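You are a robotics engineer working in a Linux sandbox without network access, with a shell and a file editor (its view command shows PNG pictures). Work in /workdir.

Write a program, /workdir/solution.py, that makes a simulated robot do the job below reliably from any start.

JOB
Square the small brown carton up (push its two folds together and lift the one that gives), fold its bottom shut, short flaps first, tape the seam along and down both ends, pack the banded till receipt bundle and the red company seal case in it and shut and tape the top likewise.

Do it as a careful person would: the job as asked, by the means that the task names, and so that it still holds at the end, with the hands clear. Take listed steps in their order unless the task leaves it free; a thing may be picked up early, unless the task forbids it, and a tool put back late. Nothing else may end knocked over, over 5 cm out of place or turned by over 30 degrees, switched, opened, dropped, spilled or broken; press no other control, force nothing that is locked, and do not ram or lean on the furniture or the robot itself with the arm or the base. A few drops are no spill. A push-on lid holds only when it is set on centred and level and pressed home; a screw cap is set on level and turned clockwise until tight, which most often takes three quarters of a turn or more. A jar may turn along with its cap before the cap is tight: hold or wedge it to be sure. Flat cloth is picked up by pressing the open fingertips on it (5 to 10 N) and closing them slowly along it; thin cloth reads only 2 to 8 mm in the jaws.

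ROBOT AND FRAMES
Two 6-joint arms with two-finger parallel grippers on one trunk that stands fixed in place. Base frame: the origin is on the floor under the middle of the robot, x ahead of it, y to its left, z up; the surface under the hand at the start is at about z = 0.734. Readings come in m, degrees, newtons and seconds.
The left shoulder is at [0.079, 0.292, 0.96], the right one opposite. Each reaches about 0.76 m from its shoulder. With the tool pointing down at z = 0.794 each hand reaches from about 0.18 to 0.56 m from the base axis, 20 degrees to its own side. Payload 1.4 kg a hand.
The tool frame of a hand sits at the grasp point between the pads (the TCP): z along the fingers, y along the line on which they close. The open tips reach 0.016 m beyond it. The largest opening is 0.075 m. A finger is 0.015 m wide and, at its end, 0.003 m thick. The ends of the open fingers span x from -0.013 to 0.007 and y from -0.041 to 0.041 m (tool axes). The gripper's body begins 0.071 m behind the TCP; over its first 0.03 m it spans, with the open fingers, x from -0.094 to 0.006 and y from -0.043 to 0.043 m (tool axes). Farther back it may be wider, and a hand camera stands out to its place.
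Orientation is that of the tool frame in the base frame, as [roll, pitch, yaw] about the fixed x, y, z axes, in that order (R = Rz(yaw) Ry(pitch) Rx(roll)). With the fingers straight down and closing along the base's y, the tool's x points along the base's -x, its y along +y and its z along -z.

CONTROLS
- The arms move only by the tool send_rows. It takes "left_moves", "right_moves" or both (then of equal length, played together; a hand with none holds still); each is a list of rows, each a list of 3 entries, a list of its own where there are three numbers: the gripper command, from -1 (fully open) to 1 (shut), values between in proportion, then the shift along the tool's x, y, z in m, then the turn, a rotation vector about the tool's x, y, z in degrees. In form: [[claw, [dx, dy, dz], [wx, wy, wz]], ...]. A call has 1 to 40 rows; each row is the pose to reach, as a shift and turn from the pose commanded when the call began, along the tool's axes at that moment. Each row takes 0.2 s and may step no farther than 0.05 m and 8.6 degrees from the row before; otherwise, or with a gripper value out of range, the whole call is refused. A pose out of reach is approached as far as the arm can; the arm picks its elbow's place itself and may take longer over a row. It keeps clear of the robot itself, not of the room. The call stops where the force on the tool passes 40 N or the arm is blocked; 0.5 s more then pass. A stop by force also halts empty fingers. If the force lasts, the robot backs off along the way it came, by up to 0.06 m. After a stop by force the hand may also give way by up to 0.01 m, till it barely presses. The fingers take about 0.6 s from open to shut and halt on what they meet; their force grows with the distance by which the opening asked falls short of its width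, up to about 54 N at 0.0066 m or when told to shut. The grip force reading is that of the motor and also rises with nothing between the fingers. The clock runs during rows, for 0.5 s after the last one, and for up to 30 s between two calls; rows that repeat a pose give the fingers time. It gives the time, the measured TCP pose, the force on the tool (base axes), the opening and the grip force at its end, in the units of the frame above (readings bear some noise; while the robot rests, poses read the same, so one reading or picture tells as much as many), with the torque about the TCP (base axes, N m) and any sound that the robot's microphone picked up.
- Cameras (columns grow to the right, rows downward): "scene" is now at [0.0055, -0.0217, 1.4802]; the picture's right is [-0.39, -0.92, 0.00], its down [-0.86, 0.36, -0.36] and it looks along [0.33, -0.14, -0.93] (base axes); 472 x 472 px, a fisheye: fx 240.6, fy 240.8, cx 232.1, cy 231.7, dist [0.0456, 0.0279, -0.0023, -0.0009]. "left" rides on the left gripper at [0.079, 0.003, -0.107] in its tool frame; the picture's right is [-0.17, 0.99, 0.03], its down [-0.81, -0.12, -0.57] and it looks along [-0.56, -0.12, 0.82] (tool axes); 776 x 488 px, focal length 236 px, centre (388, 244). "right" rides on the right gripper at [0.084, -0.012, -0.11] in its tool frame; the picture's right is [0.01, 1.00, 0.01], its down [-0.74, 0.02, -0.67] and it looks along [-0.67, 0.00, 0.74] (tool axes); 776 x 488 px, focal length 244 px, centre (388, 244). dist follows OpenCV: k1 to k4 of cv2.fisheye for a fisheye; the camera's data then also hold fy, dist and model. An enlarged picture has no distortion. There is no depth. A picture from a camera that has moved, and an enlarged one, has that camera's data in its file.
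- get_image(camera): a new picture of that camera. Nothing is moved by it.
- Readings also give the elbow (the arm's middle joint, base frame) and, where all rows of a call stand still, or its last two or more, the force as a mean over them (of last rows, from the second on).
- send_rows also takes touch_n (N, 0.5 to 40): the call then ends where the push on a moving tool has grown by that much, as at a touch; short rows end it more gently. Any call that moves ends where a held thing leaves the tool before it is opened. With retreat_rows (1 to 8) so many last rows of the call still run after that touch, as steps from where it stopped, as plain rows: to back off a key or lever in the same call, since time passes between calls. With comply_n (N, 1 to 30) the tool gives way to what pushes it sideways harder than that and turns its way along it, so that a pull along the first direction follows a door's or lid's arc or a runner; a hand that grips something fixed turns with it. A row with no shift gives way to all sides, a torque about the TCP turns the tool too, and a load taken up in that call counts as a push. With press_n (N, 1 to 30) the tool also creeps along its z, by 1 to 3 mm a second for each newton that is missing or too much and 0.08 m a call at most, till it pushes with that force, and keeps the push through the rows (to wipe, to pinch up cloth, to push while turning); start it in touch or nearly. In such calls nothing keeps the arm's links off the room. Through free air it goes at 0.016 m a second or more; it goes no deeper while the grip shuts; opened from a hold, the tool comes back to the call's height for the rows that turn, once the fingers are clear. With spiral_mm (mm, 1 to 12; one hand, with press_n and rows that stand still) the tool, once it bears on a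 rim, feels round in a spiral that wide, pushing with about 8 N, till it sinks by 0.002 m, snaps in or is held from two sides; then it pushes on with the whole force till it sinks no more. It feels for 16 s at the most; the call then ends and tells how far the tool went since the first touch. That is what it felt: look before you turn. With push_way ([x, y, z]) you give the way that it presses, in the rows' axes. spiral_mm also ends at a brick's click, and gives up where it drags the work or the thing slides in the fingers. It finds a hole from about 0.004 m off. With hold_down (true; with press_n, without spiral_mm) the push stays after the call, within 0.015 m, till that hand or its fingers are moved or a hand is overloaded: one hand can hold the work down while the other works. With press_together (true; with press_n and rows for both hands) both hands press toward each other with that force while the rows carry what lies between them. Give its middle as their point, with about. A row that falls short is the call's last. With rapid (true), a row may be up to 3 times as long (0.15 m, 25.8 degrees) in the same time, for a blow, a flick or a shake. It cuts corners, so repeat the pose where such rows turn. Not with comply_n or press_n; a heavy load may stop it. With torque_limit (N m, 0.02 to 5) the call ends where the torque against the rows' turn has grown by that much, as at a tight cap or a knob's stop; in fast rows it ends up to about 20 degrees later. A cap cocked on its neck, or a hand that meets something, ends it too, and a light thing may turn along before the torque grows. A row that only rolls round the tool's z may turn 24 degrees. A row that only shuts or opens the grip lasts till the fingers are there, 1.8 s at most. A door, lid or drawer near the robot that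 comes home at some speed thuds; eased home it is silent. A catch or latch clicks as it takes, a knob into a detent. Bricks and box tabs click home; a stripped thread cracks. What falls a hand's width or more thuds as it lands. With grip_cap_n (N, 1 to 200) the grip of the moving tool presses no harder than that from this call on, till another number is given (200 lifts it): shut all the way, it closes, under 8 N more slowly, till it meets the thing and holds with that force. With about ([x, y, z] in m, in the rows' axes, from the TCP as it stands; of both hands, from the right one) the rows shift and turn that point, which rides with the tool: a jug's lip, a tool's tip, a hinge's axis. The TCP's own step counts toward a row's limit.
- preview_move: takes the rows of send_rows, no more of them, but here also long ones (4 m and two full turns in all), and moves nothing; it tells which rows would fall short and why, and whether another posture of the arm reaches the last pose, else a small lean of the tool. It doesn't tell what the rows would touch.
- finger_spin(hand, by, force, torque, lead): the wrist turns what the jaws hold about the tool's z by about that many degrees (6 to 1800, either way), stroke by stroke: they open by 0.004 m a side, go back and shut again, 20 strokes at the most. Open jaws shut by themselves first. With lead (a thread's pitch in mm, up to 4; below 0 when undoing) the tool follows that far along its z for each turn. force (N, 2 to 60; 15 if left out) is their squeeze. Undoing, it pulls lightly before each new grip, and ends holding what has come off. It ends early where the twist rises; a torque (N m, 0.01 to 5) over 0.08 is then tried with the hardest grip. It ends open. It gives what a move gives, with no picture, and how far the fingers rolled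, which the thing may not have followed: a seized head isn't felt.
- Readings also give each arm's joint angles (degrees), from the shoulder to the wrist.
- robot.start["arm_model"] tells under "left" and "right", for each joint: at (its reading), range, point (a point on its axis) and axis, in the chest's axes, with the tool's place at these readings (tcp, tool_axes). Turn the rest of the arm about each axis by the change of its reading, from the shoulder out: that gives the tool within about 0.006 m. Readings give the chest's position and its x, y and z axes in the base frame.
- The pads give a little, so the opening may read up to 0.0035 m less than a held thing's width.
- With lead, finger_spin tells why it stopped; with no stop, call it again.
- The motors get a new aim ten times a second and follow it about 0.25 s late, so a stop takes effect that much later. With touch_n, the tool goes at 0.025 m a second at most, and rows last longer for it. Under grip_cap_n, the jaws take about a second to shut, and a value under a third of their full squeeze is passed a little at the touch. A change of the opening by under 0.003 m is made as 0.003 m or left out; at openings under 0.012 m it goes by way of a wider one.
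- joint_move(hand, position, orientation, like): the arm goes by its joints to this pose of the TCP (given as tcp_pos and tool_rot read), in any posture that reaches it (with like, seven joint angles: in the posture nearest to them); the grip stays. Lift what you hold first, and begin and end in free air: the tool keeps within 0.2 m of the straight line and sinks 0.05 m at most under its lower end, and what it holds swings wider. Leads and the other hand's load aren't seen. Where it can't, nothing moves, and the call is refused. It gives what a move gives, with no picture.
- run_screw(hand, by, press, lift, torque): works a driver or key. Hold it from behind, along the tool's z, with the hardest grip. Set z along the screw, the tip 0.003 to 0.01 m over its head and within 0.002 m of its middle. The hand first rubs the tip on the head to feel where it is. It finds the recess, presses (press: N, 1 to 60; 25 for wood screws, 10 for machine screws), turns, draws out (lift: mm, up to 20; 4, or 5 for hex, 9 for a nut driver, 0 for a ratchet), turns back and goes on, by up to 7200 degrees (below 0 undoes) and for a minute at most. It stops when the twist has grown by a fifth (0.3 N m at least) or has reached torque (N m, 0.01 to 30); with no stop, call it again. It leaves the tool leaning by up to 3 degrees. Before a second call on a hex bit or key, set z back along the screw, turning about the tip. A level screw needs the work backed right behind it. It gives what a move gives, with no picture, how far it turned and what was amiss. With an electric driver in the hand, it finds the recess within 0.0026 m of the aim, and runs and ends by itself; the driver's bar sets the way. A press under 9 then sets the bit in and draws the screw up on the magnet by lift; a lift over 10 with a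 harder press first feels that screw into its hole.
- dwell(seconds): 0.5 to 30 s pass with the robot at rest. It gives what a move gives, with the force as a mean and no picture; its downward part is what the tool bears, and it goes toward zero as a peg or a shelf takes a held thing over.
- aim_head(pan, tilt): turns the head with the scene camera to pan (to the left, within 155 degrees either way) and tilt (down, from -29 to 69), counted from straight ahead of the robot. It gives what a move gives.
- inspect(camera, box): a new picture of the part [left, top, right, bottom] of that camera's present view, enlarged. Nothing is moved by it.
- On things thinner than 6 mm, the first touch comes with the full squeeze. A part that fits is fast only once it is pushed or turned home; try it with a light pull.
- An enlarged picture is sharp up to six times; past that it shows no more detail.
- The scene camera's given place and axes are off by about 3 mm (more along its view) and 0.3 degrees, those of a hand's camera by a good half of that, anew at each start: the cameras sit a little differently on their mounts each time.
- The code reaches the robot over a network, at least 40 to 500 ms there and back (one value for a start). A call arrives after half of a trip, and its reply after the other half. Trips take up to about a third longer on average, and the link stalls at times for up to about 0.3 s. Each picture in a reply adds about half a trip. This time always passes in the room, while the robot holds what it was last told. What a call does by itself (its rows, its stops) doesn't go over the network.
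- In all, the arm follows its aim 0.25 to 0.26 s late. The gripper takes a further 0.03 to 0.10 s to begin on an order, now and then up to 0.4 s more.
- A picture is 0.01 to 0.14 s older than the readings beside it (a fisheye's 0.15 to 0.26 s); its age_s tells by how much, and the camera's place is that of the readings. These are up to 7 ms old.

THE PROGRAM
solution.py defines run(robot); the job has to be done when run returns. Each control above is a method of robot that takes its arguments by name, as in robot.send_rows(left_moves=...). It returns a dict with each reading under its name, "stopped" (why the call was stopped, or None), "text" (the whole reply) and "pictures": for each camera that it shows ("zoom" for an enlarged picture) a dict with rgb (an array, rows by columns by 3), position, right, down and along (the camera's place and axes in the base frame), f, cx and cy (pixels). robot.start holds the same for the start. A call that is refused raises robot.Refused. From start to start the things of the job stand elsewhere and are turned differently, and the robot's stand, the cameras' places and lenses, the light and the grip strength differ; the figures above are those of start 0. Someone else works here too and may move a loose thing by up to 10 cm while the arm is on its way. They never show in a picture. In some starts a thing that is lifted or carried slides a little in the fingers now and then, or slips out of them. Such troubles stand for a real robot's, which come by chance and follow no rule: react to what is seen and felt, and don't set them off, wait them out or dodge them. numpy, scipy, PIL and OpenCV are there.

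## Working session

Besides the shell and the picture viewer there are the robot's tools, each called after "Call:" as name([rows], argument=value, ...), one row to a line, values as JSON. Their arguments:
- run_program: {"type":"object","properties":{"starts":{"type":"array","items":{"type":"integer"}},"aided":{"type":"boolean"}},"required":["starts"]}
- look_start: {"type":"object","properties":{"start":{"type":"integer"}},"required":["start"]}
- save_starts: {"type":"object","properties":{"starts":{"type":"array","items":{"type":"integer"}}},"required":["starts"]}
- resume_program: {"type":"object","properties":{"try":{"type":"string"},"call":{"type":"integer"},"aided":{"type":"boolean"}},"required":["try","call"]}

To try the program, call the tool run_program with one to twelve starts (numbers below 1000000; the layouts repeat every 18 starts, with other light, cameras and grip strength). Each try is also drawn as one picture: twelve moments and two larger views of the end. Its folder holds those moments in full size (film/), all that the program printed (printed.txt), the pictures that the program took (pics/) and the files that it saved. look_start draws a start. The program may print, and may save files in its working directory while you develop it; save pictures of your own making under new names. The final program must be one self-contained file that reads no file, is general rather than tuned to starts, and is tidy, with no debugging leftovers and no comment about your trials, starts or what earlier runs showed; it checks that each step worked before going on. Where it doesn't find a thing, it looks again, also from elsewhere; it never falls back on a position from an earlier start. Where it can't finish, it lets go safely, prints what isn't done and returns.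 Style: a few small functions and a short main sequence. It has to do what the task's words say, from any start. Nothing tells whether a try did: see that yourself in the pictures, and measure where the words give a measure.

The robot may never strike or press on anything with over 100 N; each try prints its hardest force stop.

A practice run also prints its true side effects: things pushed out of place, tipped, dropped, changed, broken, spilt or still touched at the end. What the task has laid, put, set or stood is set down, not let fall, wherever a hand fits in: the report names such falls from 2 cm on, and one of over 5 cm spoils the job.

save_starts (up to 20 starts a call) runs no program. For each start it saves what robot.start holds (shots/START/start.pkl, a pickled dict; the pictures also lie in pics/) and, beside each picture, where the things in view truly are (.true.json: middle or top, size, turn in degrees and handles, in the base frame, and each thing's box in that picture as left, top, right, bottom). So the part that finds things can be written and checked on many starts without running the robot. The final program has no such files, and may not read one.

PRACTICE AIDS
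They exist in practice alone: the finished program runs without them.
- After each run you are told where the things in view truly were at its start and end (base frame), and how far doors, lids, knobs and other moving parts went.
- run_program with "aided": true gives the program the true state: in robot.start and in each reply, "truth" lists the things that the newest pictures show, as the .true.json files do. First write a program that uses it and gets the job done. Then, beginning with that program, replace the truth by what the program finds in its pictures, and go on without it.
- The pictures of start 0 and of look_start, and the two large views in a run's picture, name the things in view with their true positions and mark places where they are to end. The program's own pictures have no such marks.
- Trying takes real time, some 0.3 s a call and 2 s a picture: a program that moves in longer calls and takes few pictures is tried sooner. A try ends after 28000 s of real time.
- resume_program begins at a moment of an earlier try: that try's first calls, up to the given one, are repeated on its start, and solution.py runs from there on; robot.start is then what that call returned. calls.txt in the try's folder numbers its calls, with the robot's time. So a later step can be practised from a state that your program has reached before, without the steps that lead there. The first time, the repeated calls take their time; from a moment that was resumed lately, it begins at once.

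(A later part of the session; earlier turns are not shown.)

View /tmp/m.png

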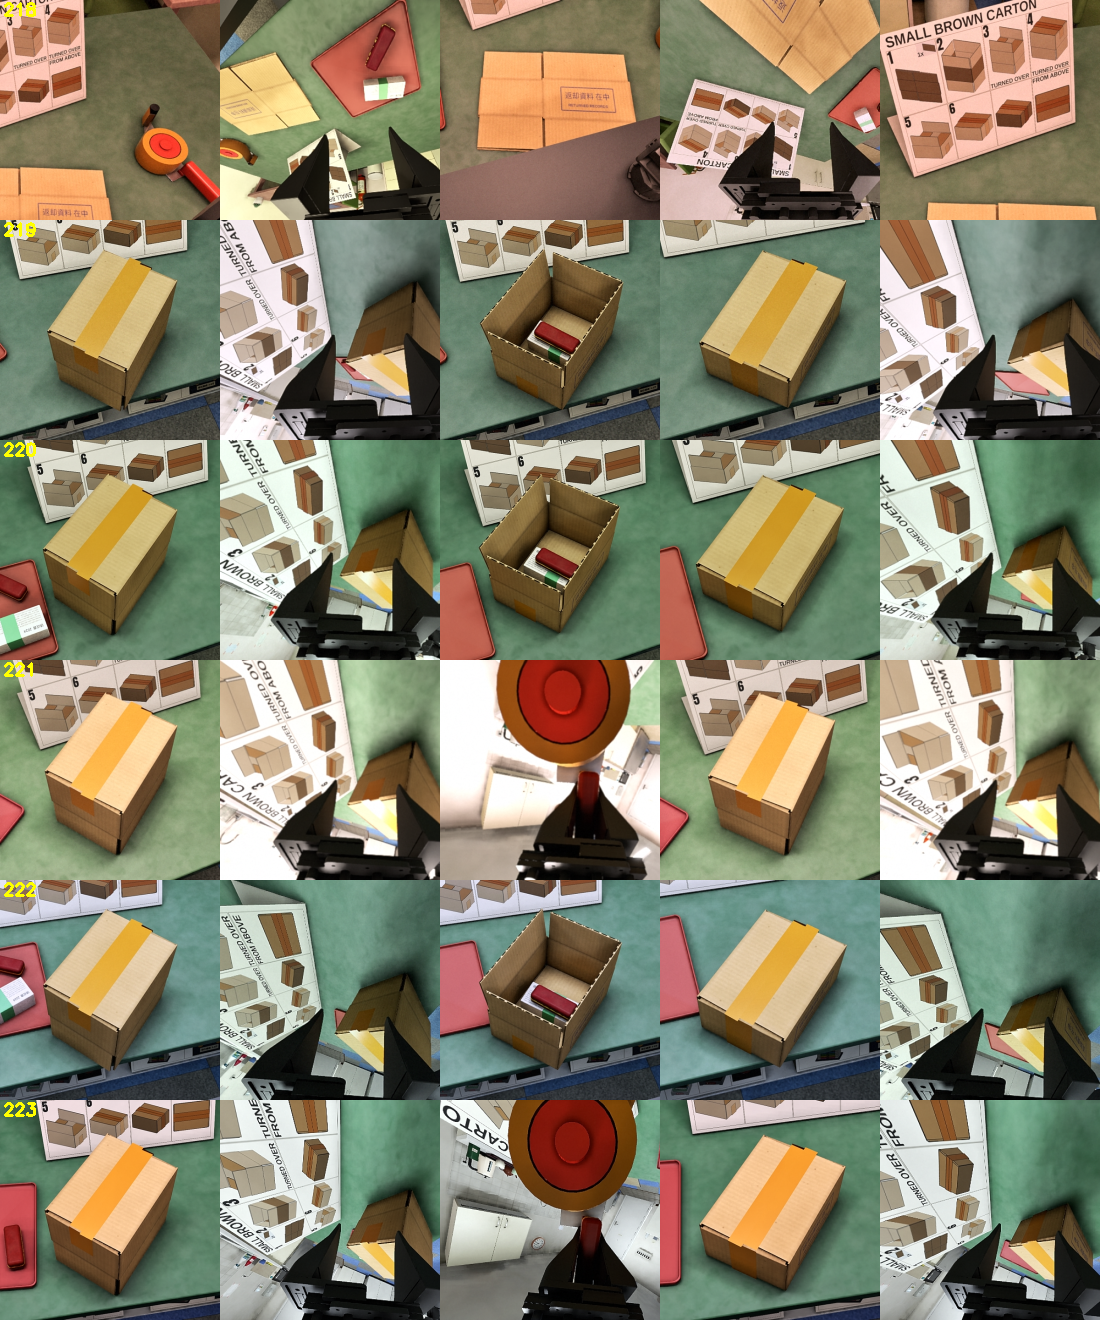

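```bash
cd /workdir && cat dev/eye.py
```

```text
# ---------------------------------------------------------------- shapes

LONG, SHORT, CARD, FLAP, TOP = 0.21, 0.15, 0.0037, 0.0765, 0.053
FRONT, RIGHT, BACK, LEFT = range(4)
HINGES, INWARD = (0.0505, 0.0468, 0.0505, 0.0468), (-1, -1, 1, 1)
TABLE = 0.734
CASE_SIDES = 0.3, 0.85  # the part of the rounded case's height that shows in its outline
ROLLER = np.array([0.1415, -0.051, 0.029])

# The middle of a thing, the height that it rests on and its turn. A carton stands at tip 0 and lies at tip 90;
# skew is the angle between its walls; the rest are the angles of its upper (or near) flaps and of the others.
Carton = namedtuple('Carton', 'x y z yaw tip skew front right back left under', defaults=(90, 2, 0, 0, 0, 0, 0))
Gun = namedtuple('Gun', 'x y z yaw')
Tray = namedtuple('Tray', 'x y z yaw length width height', defaults=(0, 0.26, 0.23, 0.013))
Bundle = namedtuple('Bundle', Tray._fields, defaults=(0, 0.124, 0.054, 0.042))
Case = namedtuple('Case', Tray._fields, defaults=(0, 0.095, 0.034, 0.028))


def name_of(thing):
    return type(thing).__name__.lower()


def ground(thing):
    return pose(thing[:3], rot(Z, thing.yaw))


def is_at(thing, place, distance, turn):
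    return np.all(np.less(gap(ground(thing), ground(place)), (distance, turn)))


def between(a, b, t):
    return type(a)(*np.add(a, t * np.subtract(b, a)))


def placed(thing, place, **changes):
    return thing._make(place[:4] + thing[4:])._replace(**changes)


def block(corner, *edges):
    return corner + np.array(list(product((0, 1), repeat=3))) @ np.array(edges)


def ring(radius, height):
    """Points round the axis of the gun's roll."""
    return np.array([[0.036 + radius * np.cos(a), 0.008 + radius * np.sin(a), height] for a in np.radians(range(0, 360, 15))])


def middle(carton):
    """The pose of the carton's middle: x runs along its seams, z toward its upper flaps."""
    tip, skew, under = np.radians([carton.tip, carton.skew, carton.under])
    height = (CARD + SHORT / 2 * np.sin(skew)) * abs(np.sin(tip)) + (TOP + 0.074 * np.cos(under)) * np.cos(tip)
    return ground(carton) @ pose(Z * height, rot(X, carton.tip))


def hinge(carton, flap):
    """The pose of the middle of a flap's crease, with x along it."""
    R, sign = rot(Z, carton.skew), INWARD[flap]
    wall = pose(-X * sign * LONG / 2, R) if flap % 2 else pose(R[:, 0] * sign * SHORT / 2)
    return middle(carton) @ wall @ pose([0, sign * CARD / 2, HINGES[flap]])


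def carton_shape(carton):
    pieces = []
    for flap, (width, half, angle) in enumerate(zip((LONG, SHORT) * 2, HINGES, carton[6:10])):
        T, panel = hinge(carton, flap), block([-0.5, -CARD / 2, 0], X, Y * CARD, Z)
        pieces.append(at(T, panel * [width + 0.003, 1, -2 * half]))
        for drop, turn in ((0, angle), (2 * half, 180 - carton.under)):
            pieces.append(at(T @ pose(-Z * drop, rot(X, INWARD[flap] * turn)), panel * [width - 0.004, 1, FLAP]))
    return pieces


def shape(thing):
    """The corners of the convex pieces that make up a thing."""
    if isinstance(thing, Carton):
        return carton_shape(thing)
    if not isinstance(thing, Gun):
        low, high = CASE_SIDES if isinstance(thing, Case) else (0, 1)
        return [at(ground(thing), block([-0.5, -0.5, low], X, Y, Z * (high - low)) * thing[4:])]
    roll = [*ring(0.054, 0.005), *ring(0.054, 0.053)]
    handle = block([-0.1535, -0.029, 0.016], X * 0.12, Y * 0.022, Z * 0.026)
    return [at(ground(thing), roll), at(ground(thing), handle)]


# ---------------------------------------------------------------- pictures

CELL = 0.004
GRID = np.stack(np.meshgrid(np.arange(0.0, 0.95, CELL), np.arange(-0.95, 0.65, CELL), indexing='ij'), -1)


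def camera_pose(picture):
    return pose(picture['position'], np.column_stack([picture[k] for k in ('right', 'down', 'along')]))


def project(picture, points):
    x, y, z = np.moveaxis(at(inv(picture['pose']), points), -1, 0)
    scale = 1 / np.maximum(z, 0.01)
    if picture.get('model') == 'fisheye':
        angle = np.arctan2(np.hypot(x, y), z)
        scale = angle * np.polyval([*picture['dist'][::-1], 1], angle ** 2) / (np.hypot(x, y) + 1e-9)
< truncated lines 162-193 >
... tints(picture)
    return all_of(-red - 0.08, yellow + 0.05)


def fiery(picture):
    red, yellow, _ = tints(picture)
    return all_of(np.maximum(red - 0.33, (yellow - 0.75) / 3))


def pale(picture):
    red, yellow, light = tints(picture)
    return all_of(0.35 - red, 0.26 - yellow, light - 0.25, np.maximum(red + 0.1, light - 0.7))


def deep_red(picture):
    return all_of((tints(picture)[0] - picture['red'] - 0.27) / 2)


def colour_of(thing):
    return {Carton: brown, Gun: fiery, Tray: fiery, Bundle: pale, Case: deep_red}[type(thing)]


def silhouette(size, pixel_sets):
    mask = np.zeros(size[:2], np.uint8)
    for pixels in pixel_sets:
        cv2.fillConvexPoly(mask, cv2.convexHull(np.round(pixels).astype(np.int32)), 1)
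    return mask


def opened(mask, size):
    return cv2.morphologyEx(np.uint8(mask), cv2.MORPH_OPEN, np.ones((size, size))) > 0


def grown(mask, size):
    return cv2.dilate(np.uint8(mask), np.ones((size, size)))


def covered_by(picture, pieces):
    return silhouette(picture['rgb'].shape, [project(picture, piece) for piece in pieces]) > 0


def from_above(picture, image, level):
    return sample(image, project(picture, np.dstack([GRID, np.full(GRID.shape[:2], level)])))


def cells(points):
    return (points[..., :2] - GRID[0, 0])[..., ::-1] / CELL


def shadows(picture, thing):
    """The cells of the table that the corners of a thing hide from the camera."""
    eye = picture['pose'][:3, 3]
    return [cells(eye + (p - eye) * (thing.z - eye[2]) / (p[:, 2:] - eye[2])) for p in shape(thing)]


def search(picture, guess, turns, radius):
    """The thing, turned and moved by about the radius at most, to where on the table it covers its colour best."""
    seen, height, found = from_above(picture, colour_of(guess)(picture), guess.z), picture['pose'][2, 3], [(0, guess)]
    seen *= grown(table_top(picture, guess.z)[0], 41)
    seen *= np.clip(2 - np.linalg.norm(GRID - guess[:2], axis=-1) / radius, 0, 1)
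    for turn in turns:
        thing = guess._replace(yaw=guess.yaw + turn)
        pieces = shadows(picture, thing)
        corner, size = np.vstack(pieces).min(0) - 5, np.ptp(np.vstack(pieces), axis=0)[::-1] + 11
        if (size >= seen.shape).any():
            continue
        mask = silhouette(size.astype(int), [p - corner for p in pieces])
        pattern = (2.0 * mask - grown(mask, 9)).astype(np.float32)
        _, score, _, spot = cv2.minMaxLoc(cv2.matchTemplate(seen, pattern, cv2.TM_CCORR))
        dy, dx = (spot - corner) * CELL * (height - np.vstack(shape(thing))[:, 2].mean()) / (height - thing.z)
        found.append((score / mask.sum(), thing._replace(x=thing.x + dx, y=thing.y + dy)))
    return max(found)[1]


def table_top(picture, level):
    """The cells of the whole table top, and those where it is bare."""
    bare, red = opened(from_above(picture, green(picture), level) > 0.5, 3), from_above(picture, tints(picture)[0], level)
    parts = cv2.connectedComponents(np.uint8(opened(bare & (red * bare.sum() < red[bare].sum() / 2), 9)))[1]
    sizes = np.bincount(parts[parts > 0], minlength=1)
    large = np.argwhere(sizes[parts] > sizes.max() / 5)
    if not len(large):
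        raise Trouble('the table is not in view')
    return silhouette(bare.shape, [large[:, ::-1]]), bare


def outline(picture, pieces):
    """Points on the rim of the shape as it is seen: weights of its corners, and outward normals."""
    pixels = [project(picture, piece) for piece in pieces]
    mask, corners, first = silhouette(picture['rgb'].shape, pixels), np.vstack(pixels), 0
    pick, weights, normals = np.eye(len(corners)), [], []
    for piece in pixels:
        hull = first + cv2.convexHull(piece.astype(np.float32), returnPoints=False)[:, 0]
        first += len(piece)
        for a, b in zip(hull, np.roll(hull, -1)):
            edge = corners[b] - corners[a]
            count = min(int(np.hypot(*edge) / 6 + 0.3), 100)
            weights += [pick[a] + (pick[b] - pick[a]) * (k + 0.5) / count for k in range(count)]
            normals += [unit(edge[::-1] * [1, -1] + 1e-9)] * count
    weights, normals = np.array(weights), np.array(normals)
    outer = sample(1 - mask, (weights @ corners + 2 * normals)[None])[0] > 0
    return weights[outer], normals[outer]


def edges(picture, seen, pieces, reach):
    """Where the colour ends, near each point of the shape's rim that shows such an end."""
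    weights, normals = outline(picture, pieces)
    points, steps = project(picture, weights @ np.vstack(pieces)), np.arange(-reach - 4, reach + 5)
    profile = sample(seen, points[:, None] + normals[:, None] * steps[:, None])
    last = np.clip(np.cumsum(profile - 0.5, 1).argmax(1), 3, len(steps) - 5)
    near = np.take_along_axis(profile, last[:, None] + np.arange(-3, 5), 1)
    clear = near[:, :3].mean(1) - near[:, -3:].mean(1) > 0.4
    offsets = steps[last] - 1.5 + near[:, 2:6].sum(1)
    return weights[clear], normals[clear], (points + normals * offsets[:, None])[clear], len(points)


def refine(scene, colour, guess, spread, reaches, more=lambda views: []):
    """Fits numbers, within about their spread of the guess, till the rim of the pieces lies on that of the colour
    in all views; scene(numbers) gives the views and the pieces. Also gives the share of the rim that then does."""
    def errors(x):
        views, pieces = scene(x)
        return np.concatenate([*(((project(view, weights @ np.vstack(pieces)) - targets) * normals).sum(1)
                                 for view, (weights, normals, targets, _) in zip(views, found)), more(views)])

    x, seen = np.array(guess, float), [colour(view) for view in scene(guess)[0]]
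    free = np.flatnonzero(spread)
    steps = np.diag(spread)[free]
    for reach in reaches:
        views, pieces = scene(x)
        found = [edges(view, s, pieces, reach) for view, s in zip(views, seen)]
        miss, change = errors(x), np.zeros(len(free))
        slope = np.array([errors(x + step / 100) - miss for step in steps]) * 100
        for _ in range(10):
            trust = slope * 0.1 / (1 + ((miss + change @ slope) * 5 / reach) ** 2)
            change = -np.linalg.solve(trust @ slope.T + np.eye(len(free)), trust @ miss + (x - guess)[free] / steps.sum(1))
        x += change @ steps
    return x, (abs(errors(x)[:sum(len(f[0]) for f in found)]) < 3).sum() / max(1, sum(f[3] for f in found))


def leeway(thing):
    """How far each number of a thing may be off."""
    spread = [0.03, 0.03, 0, 12]
    if isinstance(thing, Carton):
        return spread + [0, 15 * (thing.skew > 5 and not thing.under)] + ([0] * 5 if thing.tip else [8, 1, 8 * (thing.back < 30), 1, 0])
    return (spread + [0.006, 0.003, 0.002])[:len(thing)]


def fit(picture, guess):
    """How well the guess is borne out, the share of the thing's rim that is seen, and the thing as it lies."""
    def scene(x):
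        return [picture], shape(guess._make(x))

    x, share = refine(scene, colour_of(guess), np.array(guess), leeway(guess), (60, 45, 30, 20, 12, 8, 6))
    return share - np.linalg.norm((x - guess)[:4] / [1, 1, 1, 300]), share, guess._make(x)


def like_spots(pictures):
    """Spots that two pictures show alike: the numbers of the two pictures, and the ray to the spot in each."""
    marks = [cv2.SIFT_create(1500).detectAndCompute(p['rgb'], None) for p in pictures]
    rays = [[unit([k.pt[0] + 0.25 - p['cx'], k.pt[1] + 0.25 - p['cy'], p['f']]) for k in keys]
            for p, (keys, _) in zip(pictures, marks)]
    spots = [((i, j), (rays[i][best.queryIdx], rays[j][best.trainIdx]))
             for i, j in combinations(range(len(pictures)), 2)
             for best, second in cv2.BFMatcher().knnMatch(marks[i][1], marks[j][1], k=2)
             if best.distance < 0.7 * second.distance]
    pairs, rays = map(np.array, zip(*spots))
    off_the_hand = np.linalg.norm(rays[:, 0] - rays[:, 1], axis=1) > 0.02
    return pairs[off_the_hand], rays[off_the_hand]


def ray_misses(views, pairs, rays):
    """By how much the two rays to each spot miss each other, in thirds of a pixel."""
    poses = np.array([view['pose'] for view in views])[pairs]
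    rays = np.einsum('nkij,nkj->nki', poses[..., :3, :3], rays)
    normals = np.cross(poses[:, :1, :3, 3] - poses[:, 1:, :3, 3], rays)
    return 720 * (normals[:, 0] * rays[:, 1]).sum(1) / (np.linalg.norm(normals, axis=(1, 2)) + 1e-9)


class Eye:
    """The three cameras, with their poses corrected."""

    def __init__(self, rig):
        self.rig, self.robot = rig, rig.robot
        self.robot.aim_head(pan=-15, tilt=60)
        rig.last = self.robot.dwell(seconds=1)
        self.wide = {name: self.robot.get_image(camera=name)['pictures'][name] for name in ('scene', *SIDES)}
        self.mount = {s: inv(rig.reading(s)) @ camera_pose(self.wide[s]) for s in SIDES}
        self.white = {name: white_of(picture) for name, picture in self.wide.items()}
        self.error, self.red = {name: np.zeros(6) for name in self.wide}, 0

    def corrected(self, picture):
        name = picture['name']
        T = self.rig.where(name, picture['angles']) @ self.mount[name] if name in SIDES else camera_pose(picture)
        error = nudge(self.error[name])
        T = T @ error if name in SIDES else pose(T[:3, 3]) @ error @ pose(R=T[:3, :3])
        return dict(picture, pose=T, white=self.white[name], red=self.red)

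    def picture(self, name='scene'):
        self.rig.last = self.robot.dwell(seconds=0.5)
        picture = self.robot.get_image(camera=name)['pictures'][name]
        return self.corrected(dict(picture, name=name, angles=name in SIDES and self.rig.angles(name)))

    def zoom(self, *things):
        wide = self.wide['scene']
        pixels = project(dict(wide, pose=camera_pose(wide)), np.vstack(sum(map(shape, things), [])))
        half = max(np.ptp(pixels, axis=0).max() * 0.56 + 8, 45)
        centre = np.clip((pixels.min(0) + pixels.max(0)) / 2, half, len(wide['rgb']) - 1 - half)
        reply = self.robot.inspect(camera='scene', box=[int(v) for v in (*(centre - half), *(centre + half))])
        return self.corrected(dict(reply['pictures']['zoom'], name='scene'))

    def outlooks(self, side, thing):
        """Postures from which a hand's camera sees a flat thing."""
        corners = np.vstack(shape(thing))
        for ahead, aside, roll, distance in product((-0.2, 0.15, 0.5, 1), (-1.5, -1, -0.5, 0, 0.5, 1),
                                                    range(60, 301, 30), (0.26, 0.31, 0.38)):
            R = axes([ahead, aside, -1], rot(Z, roll) @ X)
            view = R @ unit([-0.45, 0, 1])
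            T = pose(thing[:3] - view * distance - R @ self.mount[side][:3, 3], R)
            pixels = project(dict(self.wide[side], pose=T @ self.mount[side]), corners)
            if view[2] < -0.5 and (pixels > 0).all(1).mean() > 0.85 and margin(side, T) > 10 and T[2, 3] > thing.z + 0.12:
                yield joints(side, T)[0]

    def look_round(self, side, thing, count):
        """Pictures of a thing from a hand's camera, in postures as unlike as may be."""
        choices, chosen, pictures = list(self.outlooks(side, thing)), [PARKED[side]], []
        while len(chosen) <= min(count, len(choices)):
            chosen.append(max(choices, key=lambda q: np.linalg.norm(q - np.array(chosen), axis=1).min()))
        for q in sorted(chosen[1:], key=lambda q: q[5]):
            with suppress(Trouble):
                if not self.rig.in_step[side] or ease(side, arc(side, self.rig.goal[side], tool(side, q))) < 5:
                    self.rig.swing(**{side: tool(side, RAISED[side])})
                self.rig.swing(**{side: tool(side, q)})
            pictures.append(self.picture(side))
        self.rig.park(side)
        return pictures

    def overviews(self):
        """Pictures of the table: from the head, then from either hand."""
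        yield self.picture()
        for side in SIDES:
            self.rig.swing(**{side: tool(side, RAISED[side])})
            picture = self.picture(side)
            self.rig.park(side)
            yield picture

    def find(self, guesses, turns):
        """The likeliest of the guesses, fitted to the thing as it is now. Where none fits, the table is searched."""
        searches = ([search(picture, guess, turns, 0.25) for guess in guesses] for picture in self.overviews())
        fits = []
        for found, enough in zip(chain([guesses], searches), (0.6, 0.55, 0.5, 0.45)):
            picture = self.zoom(*found)
            fits += [fit(picture, guess) for guess in found]
            _, share, thing = max(fits)
            note('find', picture, found, thing, share)
            if share > enough:
                return thing
        raise Trouble(f'the {name_of(thing)} is not to be seen as it should be')

    def still_there(self, thing):
        _, share, seen = fit(self.zoom(thing), thing)
        note('still', share, seen, thing)
        return share > 0.25 and is_at(seen, thing, 0.005, 3)

    def seen_grip(self, grip):
        """The right hand's pose on the gun, as the roll's red hub shows it."""
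        def held(x):
            return pose([*x[:2], 0]) @ grip @ pose(R=rot(Y, x[2]))

        def scene(x):
            return [dict(picture, pose=held(x) @ self.mount['right'])], [ring(0.037, 0.055)]

        def hub(view):
            red = tints(view)[0]
            return all_of((red - 0.7 * np.median(red[covered_by(view, [ring(0.03, 0.055)])])) / 3)

        picture = self.picture('right')
        x, share = refine(scene, hub, np.zeros(3), [0.01, 0.003, 8], (40, 25, 12, 6))
        note('grip', x, share, picture)
        return held(x * [1, 0, 1]) if share > 0.4 else grip

    def balance(self, pictures, carton):
        """Sets each camera's white by the colour of the card; the head's, which has white paper in view, only half way."""
        for name in self.white:
            card = [p['rgb'][covered_by(p, shape(carton))] for p in pictures if p['name'] == name]
            white = np.median(np.vstack(card), 0) / [0.88, 0.76, 0.53]
            self.white[name] = white if name in SIDES else (white + self.white[name]) / 2

    def calibrate(self, pictures, carton):
        """Finds the errors of the arms and cameras, and the table's height, from pictures of the flat carton."""
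        def scene(x):
            self.rig.error.update(left=x[4:13], right=x[13:22])
            self.error.update(left=x[22:28], right=x[28:34], scene=x[34:40])
            return [self.corrected(p) for p in pictures], shape(Carton(*x[:4]))

        self.balance(pictures, carton)
        spots, arm = like_spots(pictures), [3] * 6 + [0.008, 0.005, 0.004]
        spread = np.r_[0.02, 0.02, 0.012, 5, arm, arm, np.repeat([1.2, 0.12, 1.2, 0.12, 2.5, 0.25], 3)]
        x, share = refine(scene, brown, np.r_[carton[:4], np.zeros(36)], spread, (70, 50, 30, 14, 8, 5),
                          lambda views: ray_misses(views, *spots))
        scene(x)
        return Carton(*x[:4]), share
```

```bash
cd /workdir && cat dev/job.py
```

```text
# ---------------------------------------------------------------- the job

class Job(Rig):
    """The arms, the cameras and what is known of the things."""

    def __init__(self, robot):
        super().__init__(robot)
        self.eye, self.gun_weight = Eye(self), GUN_WEIGHT
        self.gun_grip = self.first_seen_grip = WORK_GRIP
        self.carton = self.standing = self.lying = self.gun = self.gun_home = self.gun_stand = None

    def approach(self, thing, left=None, right=None):
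        """Goes near a thing and makes sure that it is still there; where the arms hide it, they make way once."""
        back = dict(self.goal)
        self.swing(left, right)
        if not self.eye.still_there(thing):
            self.swing(**back)
            if not self.eye.still_there(thing):
                raise Trouble(f'the {name_of(thing)} has been moved')
            self.swing(left, right)

    def attempt(self, moves, *args):
        """Makes the moves and clears the view. Tells whether they went through."""
        try:
            moves(self, *args)
            self.park()
            return True
        except Trouble as trouble:
            print(f'{moves.__name__}: {trouble}')
            self.let_go()
            return False

    def let_go(self):
        self.grip(**{s: min(WIDE, self.opening(s) + 0.012) for s in SIDES})
        for side in SIDES:
            self.restart(side)
            with suppress(Trouble):
                self.move(**{side: easiest(side, [[backed(self.where(side), d)] for d in (0.1, 0.05, 0)])})
                self.swing(**{side: bent(side, self.goal[side], [0, -15, 0, 0, 0, 0])})
        self.park()

    def weigh_gun(self, aim, point):
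        """Corrects the gun's weight by how far its middle, a point of the tool, hangs below its aim."""
        give = levers('right', joints('right', aim)[0], point)[:, 2] ** 2 @ (1 / STIFFNESS)
        self.gun_weight = np.clip(self.gun_weight + (at(aim, point) - at(self.where('right'), point))[2] / give, 2, 9)
        note('weight', self)

    def learn_grip(self):
        self.gun_grip, self.first_seen_grip = WORK_GRIP, self.eye.seen_grip(WORK_GRIP)

    def look_at_gun(self):
        """Allows for how far the gun has sagged or slid in the fingers since they took it."""
        self.gun_grip = WORK_GRIP @ inv(self.first_seen_grip) @ self.eye.seen_grip(self.first_seen_grip)

    def roller(self, carton):
        """Where the gun's roller is, from the middle of the carton."""
        return at(inv(middle(carton)) @ self.where('right') @ inv(self.gun_grip), ROLLER)

    def seen_from(self, camera, thing):
        _, share, seen = fit(self.eye.picture(camera) if camera in SIDES else self.eye.zoom(thing), thing)
        note('hand', share, seen, thing)
        return seen if share > 0.4 else thing

    def see_carton(self, *guesses):
        self.carton = self.eye.find([self.carton, *guesses], range(-45, 46, 5))
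        return self.carton

    def see_gun(self, *guesses):
        self.gun = self.eye.find([self.gun, *guesses], range(-180, 180, 6))
        return self.gun

    def see_item(self, item):
        return self.eye.find([search(self.eye.picture(), type(item)(*item[:3]), range(0, 180, 8), 0.15)], range(0, 180, 8))


def tries(count):
    yield from range(count)
    raise Trouble(f'{count} tries have failed')


def calibrate(job):
    """Finds the flat carton and sets the arms and cameras right by pictures of it."""
    job.park()
    for _ in tries(3):
        guess = search(job.eye.picture(), Carton(0.4, -0.1, TABLE, -90), range(-85, 90, 5), 1)
        carton = job.eye.find([guess], range(-45, 46, 5))
        pictures = [job.eye.zoom(carton)]
        for side in SIDES:
            pictures += job.eye.look_round(side, carton, 8)
        if job.eye.still_there(carton):
            job.carton, share = job.eye.calibrate(pictures, carton)
            note('survey', job, None, pictures, share)
            if share > 0.4:
                return


def choose_places(job):
    overview = job.eye.picture()
    job.gun = search(overview, Gun(0.45, -0.55, job.carton.z, 0), range(-180, 180, 6), 0.3)
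    job.gun_home = job.see_gun()
    job.standing, job.lying, job.gun_stand = plan(overview, job.see_carton(), job.gun)


def carry_gun(job, place):
    lift_gun(job, job.gun, CARRY_GRIP)
    set_gun(job, place, CARRY_GRIP)


def put_gun(job, place):
    for _ in tries(5):
        if is_at(job.see_gun(place), place, 0.025, 8):
            return
        job.attempt(carry_gun, place)


def get_ready(job):
    calibrate(job)
    choose_places(job)
    put_gun(job, job.gun_stand)


def square_up(job):
    for _ in tries(9):
        carton = job.see_carton(job.lying, job.carton._replace(skew=60))
        if carton.skew > 40:
            return
        if is_at(carton, job.lying, 0.02, 8):
            job.attempt(square, carton)
        else:
            job.attempt(slide, carton, job.lying)


def stand(job):
    for _ in tries(4):
        place = placed(job.carton, job.standing, tip=0, back=-12)
        if job.see_carton(place).tip == 0:
            return
        job.attempt(stand_up, job.carton, place)


def make_true(job):
    for _ in tries(4):
        if abs(job.see_carton(placed(job.carton, job.standing, skew=90)).skew - 90) < 4:
            return
        job.attempt(true_up, job.carton, job.standing)


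def with_flaps(carton, flaps, angle):
    return carton._replace(**{carton._fields[6 + flap]: angle for flap in flaps})


def in_place(job):
    """The standing carton, put back first if it has strayed from its place."""
    for _ in range(3):
        carton = job.see_carton()
        if is_at(carton, job.standing, 0.022, 9) and past_shoulder(carton) > 0.012:
            return carton
        if carton.back < 65:
            job.attempt(draw, carton, job.standing, BACK, [carton.back])
        else:
            job.attempt(carry, carton, job.standing, 0)
    return job.see_carton()


def crease(job, flaps):
    """Breaks the creases of those flaps that still stand upright. Tells whether that has worked."""
    for flap in flaps:
        if job.carton[6 + flap] < 13:
            if job.attempt(draw, job.carton, job.standing, flap, CREASING):
                job.carton = with_flaps(job.carton, [flap], CREASING[-1])
            if job.see_carton()[6 + flap] < 13:
                return False
    return True


def fold_pair(job, flaps, push_to, rest):
    """Pushes two facing flaps in. Tells whether that has worked."""
    done = crease(job, flaps) and job.attempt(fold, in_place(job), flaps, push_to)
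    job.carton = with_flaps(job.carton, flaps if done else [], rest)
    job.see_carton()
    return done


def fold_shut(job):
    """The short flaps are pushed well past level, or they would spring back and bar the long ones."""
    for _ in tries(6):
        if fold_pair(job, (LEFT, RIGHT), 165, 90) and fold_pair(job, (BACK, FRONT), 90, 46):
            return


def use_gun(job, carton, offset):
    lift_gun(job, job.gun, WORK_GRIP)
    try:
        tape(job, carton, offset)
    finally:
        set_gun(job, job.gun_stand, WORK_GRIP)


def is_taped(job, carton):
    """Whether the seam and both ends are yellower all along the tape's way than beside it."""
    def covered(picture, points):
        seen = placed(carton, fit(picture, carton)[2])
        lanes = at(middle(seen), np.add(points, np.multiply.outer([[0], [-0.045], [0.045]], Y)))
        yellow = sample(np.add(*tints(picture)[:2]), project(picture, lanes))
        note('lane', picture, yellow[0] - yellow[1:].max(0))
        return (yellow[0] - yellow[1:].max(0) > 0.1).all()

    end = np.array([[0.107, 0, TOP - down] for down in (0.019, 0.036, 0.054)])
    if not covered(job.eye.zoom(carton), [*end * [-1, 1, 1], *np.linspace([-0.095, 0, TOP], [0.095, 0, TOP], 20)]):
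        return False
    job.jaws['right'] = WIDE
    job.swing(right=middle(carton) @ hand([0.18, -0.07, 0.09], unit(Y - X), 20, -15))
    picture = job.eye.picture('right')
    job.park()
    return covered(picture, end)


def tape_seam(job):
    """Where a pass leaves gaps, the next one runs a little to one side."""
    for count in tries(6):
        put_gun(job, job.gun_stand)
        job.attempt(use_gun, in_place(job), (0, 0.008, -0.008)[count % 3])
        if is_taped(job, job.see_carton(with_flaps(job.carton, range(4), 90))):
            return


def turn_over(job):
    lying = job.lying._replace(skew=90, under=90)
    for _ in tries(4):
        if job.see_carton(lying).tip:
            return
        job.attempt(carry, job.carton, lying, 90)


def is_packed(job, item):
    """Whether the thing shows through the carton's mouth."""
    picture = job.eye.zoom(job.see_carton())
    rim = at(middle(job.carton), list(product((-0.09, 0.09), (-0.06, 0.06), [HINGES[FRONT] + FLAP])))
    mouth, whole = (covered_by(picture, pieces) for pieces in ([rim], shape(placed(item, job.carton))))
    share = ((colour_of(item)(picture) - brown(picture))[mouth] > 0.6).sum() / whole.sum()
    note('item', item)
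    note('lane', picture, share)
    return share > 0.1


def pack_item(job, item, floor):
    """A thing that only a slanting hand reaches would hang askew in the carton, so it is brought nearer first."""
    for count in tries(6):
        item = job.see_item(item)
        if grip_on(item)[1] > 10 * count:
            place = nearer_place(job.eye.picture(), job.carton, item)
            item = place if job.attempt(bring_near, item, place) else item
        else:
            job.attempt(pack, item, in_place(job), floor)
            if is_packed(job, item):
                return item


def pack_goods(job):
    tray, floor = search(job.eye.picture(), Tray(0.5, 0.2, job.carton.z), range(0, 180, 8), 0.25), 2 * CARD
    red = tints(job.eye.zoom(tray))[0]
    job.eye.red = np.median(red[red > 0.35])
    for kind in (Bundle, Case):
        floor += pack_item(job, kind(tray.x, tray.y, tray.z + 0.004), floor).height


def centre_goods(job):
    """Creasing the short flaps shakes the goods, and off the middle they would bar one of them."""
    for _ in tries(5):
        if crease(job, (LEFT, RIGHT)) and job.attempt(centre, in_place(job)):
            return


def return_gun(job):
    put_gun(job, job.gun_home)


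STEPS = {'find the things': [get_ready],
         'square the carton up': [square_up, stand, make_true],
         'fold the bottom shut': [fold_shut],
         'tape the bottom': [tape_seam],
         'pack the goods': [turn_over, stand, pack_goods],
         'fold the top shut': [centre_goods, fold_shut],
         'tape the top': [tape_seam],
         'put the tape gun back': [return_gun]}


def run(robot):
    job, to_do = Job(robot), list(STEPS)
    try:
        while to_do:
            for step in STEPS[to_do[0]]:
                step(job)
            to_do.pop(0)
    except Exception as trouble:
        with suppress(Exception):
            job.let_go()
            if job.gun_home:
                return_gun(job)
                to_do.pop()
        print(f'Given up: {trouble}. Not done: {", ".join(to_do)}.')
```

```bash
cd /workdir && sed -n 85,135p dev/eye.py; cat tools/pic.py; ls runs/114_start218/pics; cat runs/114_start218/printed.txt; cat runs/114_start221/printed.txt
```

```text
# ---------------------------------------------------------------- pictures

CELL = 0.004
GRID = np.stack(np.meshgrid(np.arange(0.0, 0.95, CELL), np.arange(-0.95, 0.65, CELL), indexing='ij'), -1)


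def camera_pose(picture):
    return pose(picture['position'], np.column_stack([picture[k] for k in ('right', 'down', 'along')]))


def project(picture, points):
    x, y, z = np.moveaxis(at(inv(picture['pose']), points), -1, 0)
    scale = 1 / np.maximum(z, 0.01)
    if picture.get('model') == 'fisheye':
        angle = np.arctan2(np.hypot(x, y), z)
        scale = angle * np.polyval([*picture['dist'][::-1], 1], angle ** 2) / (np.hypot(x, y) + 1e-9)
    return np.stack([picture['cx'] - 0.5 + picture['f'] * scale * x,
                     picture['cy'] - 0.5 + picture.get('fy', picture['f']) * scale * y], -1)


def sample(image, pixels):
    return cv2.remap(image, pixels.astype(np.float32), None, cv2.INTER_LINEAR)


def white_of(picture):
    pixels = picture['rgb'].reshape(-1, 3)
    least = pixels.min(1)
    return np.median(pixels[least >= np.percentile(least, 95)], 0)


def tints(picture):
    """Per pixel: how much redder than green, how much greener than blue, how bright."""
    rgb = cv2.GaussianBlur((picture['rgb'] / picture['white']).astype(np.float32), (0, 0), 0.7)
    r, g, b = np.moveaxis(np.log(rgb + 0.04), -1, 0)
    return r - g, g - b, rgb.mean(-1)


def all_of(*tests):
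    return np.float32(np.clip(0.5 + np.min(tests, 0) / 0.16, 0, 1))


def brown(picture):
    red, yellow, _ = tints(picture)
    return all_of(red + 0.05, yellow - 0.15, yellow - red + 0.1)


def green(picture):
    red, yellow, _ = tints(picture)
    return all_of(-red - 0.08, yellow + 0.05)


import sys,json,glob,subprocess; sys.path[:0]=['/workdir','/workdir/tools']
import builtins
from solution import *
import solution
print=builtins.print; solution.note=lambda *a:None
np.set_printoptions(precision=3,suppress=True,linewidth=200)
def raw(f):
    p=json.load(open(f[:-4]+'.json')); p['rgb']=cv2.imread(f)[:,:,::-1].copy(); p['pose']=camera_pose(p); p['red']=0; return p
def whites(run):
    """white of the scene camera as balance() would set it, and the flat carton"""
    F=sorted(glob.glob('/workdir/runs/%s/pics/*.png'%run)); S=[f for f in F if 'scene' in f]; z=[f for f in F if 'zoom' in f][0]
    o=raw([f for f in S if f<z][-1]); o['white']=w=white_of(o); p=dict(raw(z),white=w)
    c=fit(p,search(o,Carton(0.4,-0.1,TABLE,-90),range(-85,90,5),1))[2]
    return np.median(p['rgb'][covered_by(p,shape(c))],0)/[0.88,0.76,0.53],c
def pics(run,*calls):
    w,c=whites(run)
    return [dict(raw(f),white=w) for f in subprocess.check_output(['python3','/workdir/tools/picno.py',run,*map(str,calls)]).decode().split()]
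def overlay(p,t):
    im=p['rgb'].copy(); cv2.drawContours(im,cv2.findContours(np.uint8(covered_by(p,shape(t))),cv2.RETR_LIST,cv2.CHAIN_APPROX_NONE)[0],-1,(0,255,255),1)
    return np.hstack([im,cv2.cvtColor(np.uint8(colour_of(t)(p)*255),cv2.COLOR_GRAY2RGB)])[:,:,::-1]
000_left.json
000_left.png
000_right.json
000_right.png
000_scene.json
000_scene.png
007_scene.json
007_scene.png
008_left.json
008_left.png
009_right.json
009_right.png
013_scene.json
013_scene.png
014_zoom.json
014_zoom.png
016_scene.json
016_scene.png
017_zoom.json
017_zoom.png
021_left.json
021_left.png
024_zoom.json
024_zoom.png
028_right.json
028_right.png
031_zoom.json
031_zoom.png
Given up: the carton is not to be seen as it should be. Not done: find the things, square the carton up, fold the bottom shut, tape the bottom, pack the goods, fold the top shut, tape the top, put the tape gun back.
Given up: 6 tries have failed. Not done: tape the bottom, pack the goods, fold the top shut, tape the top.
```

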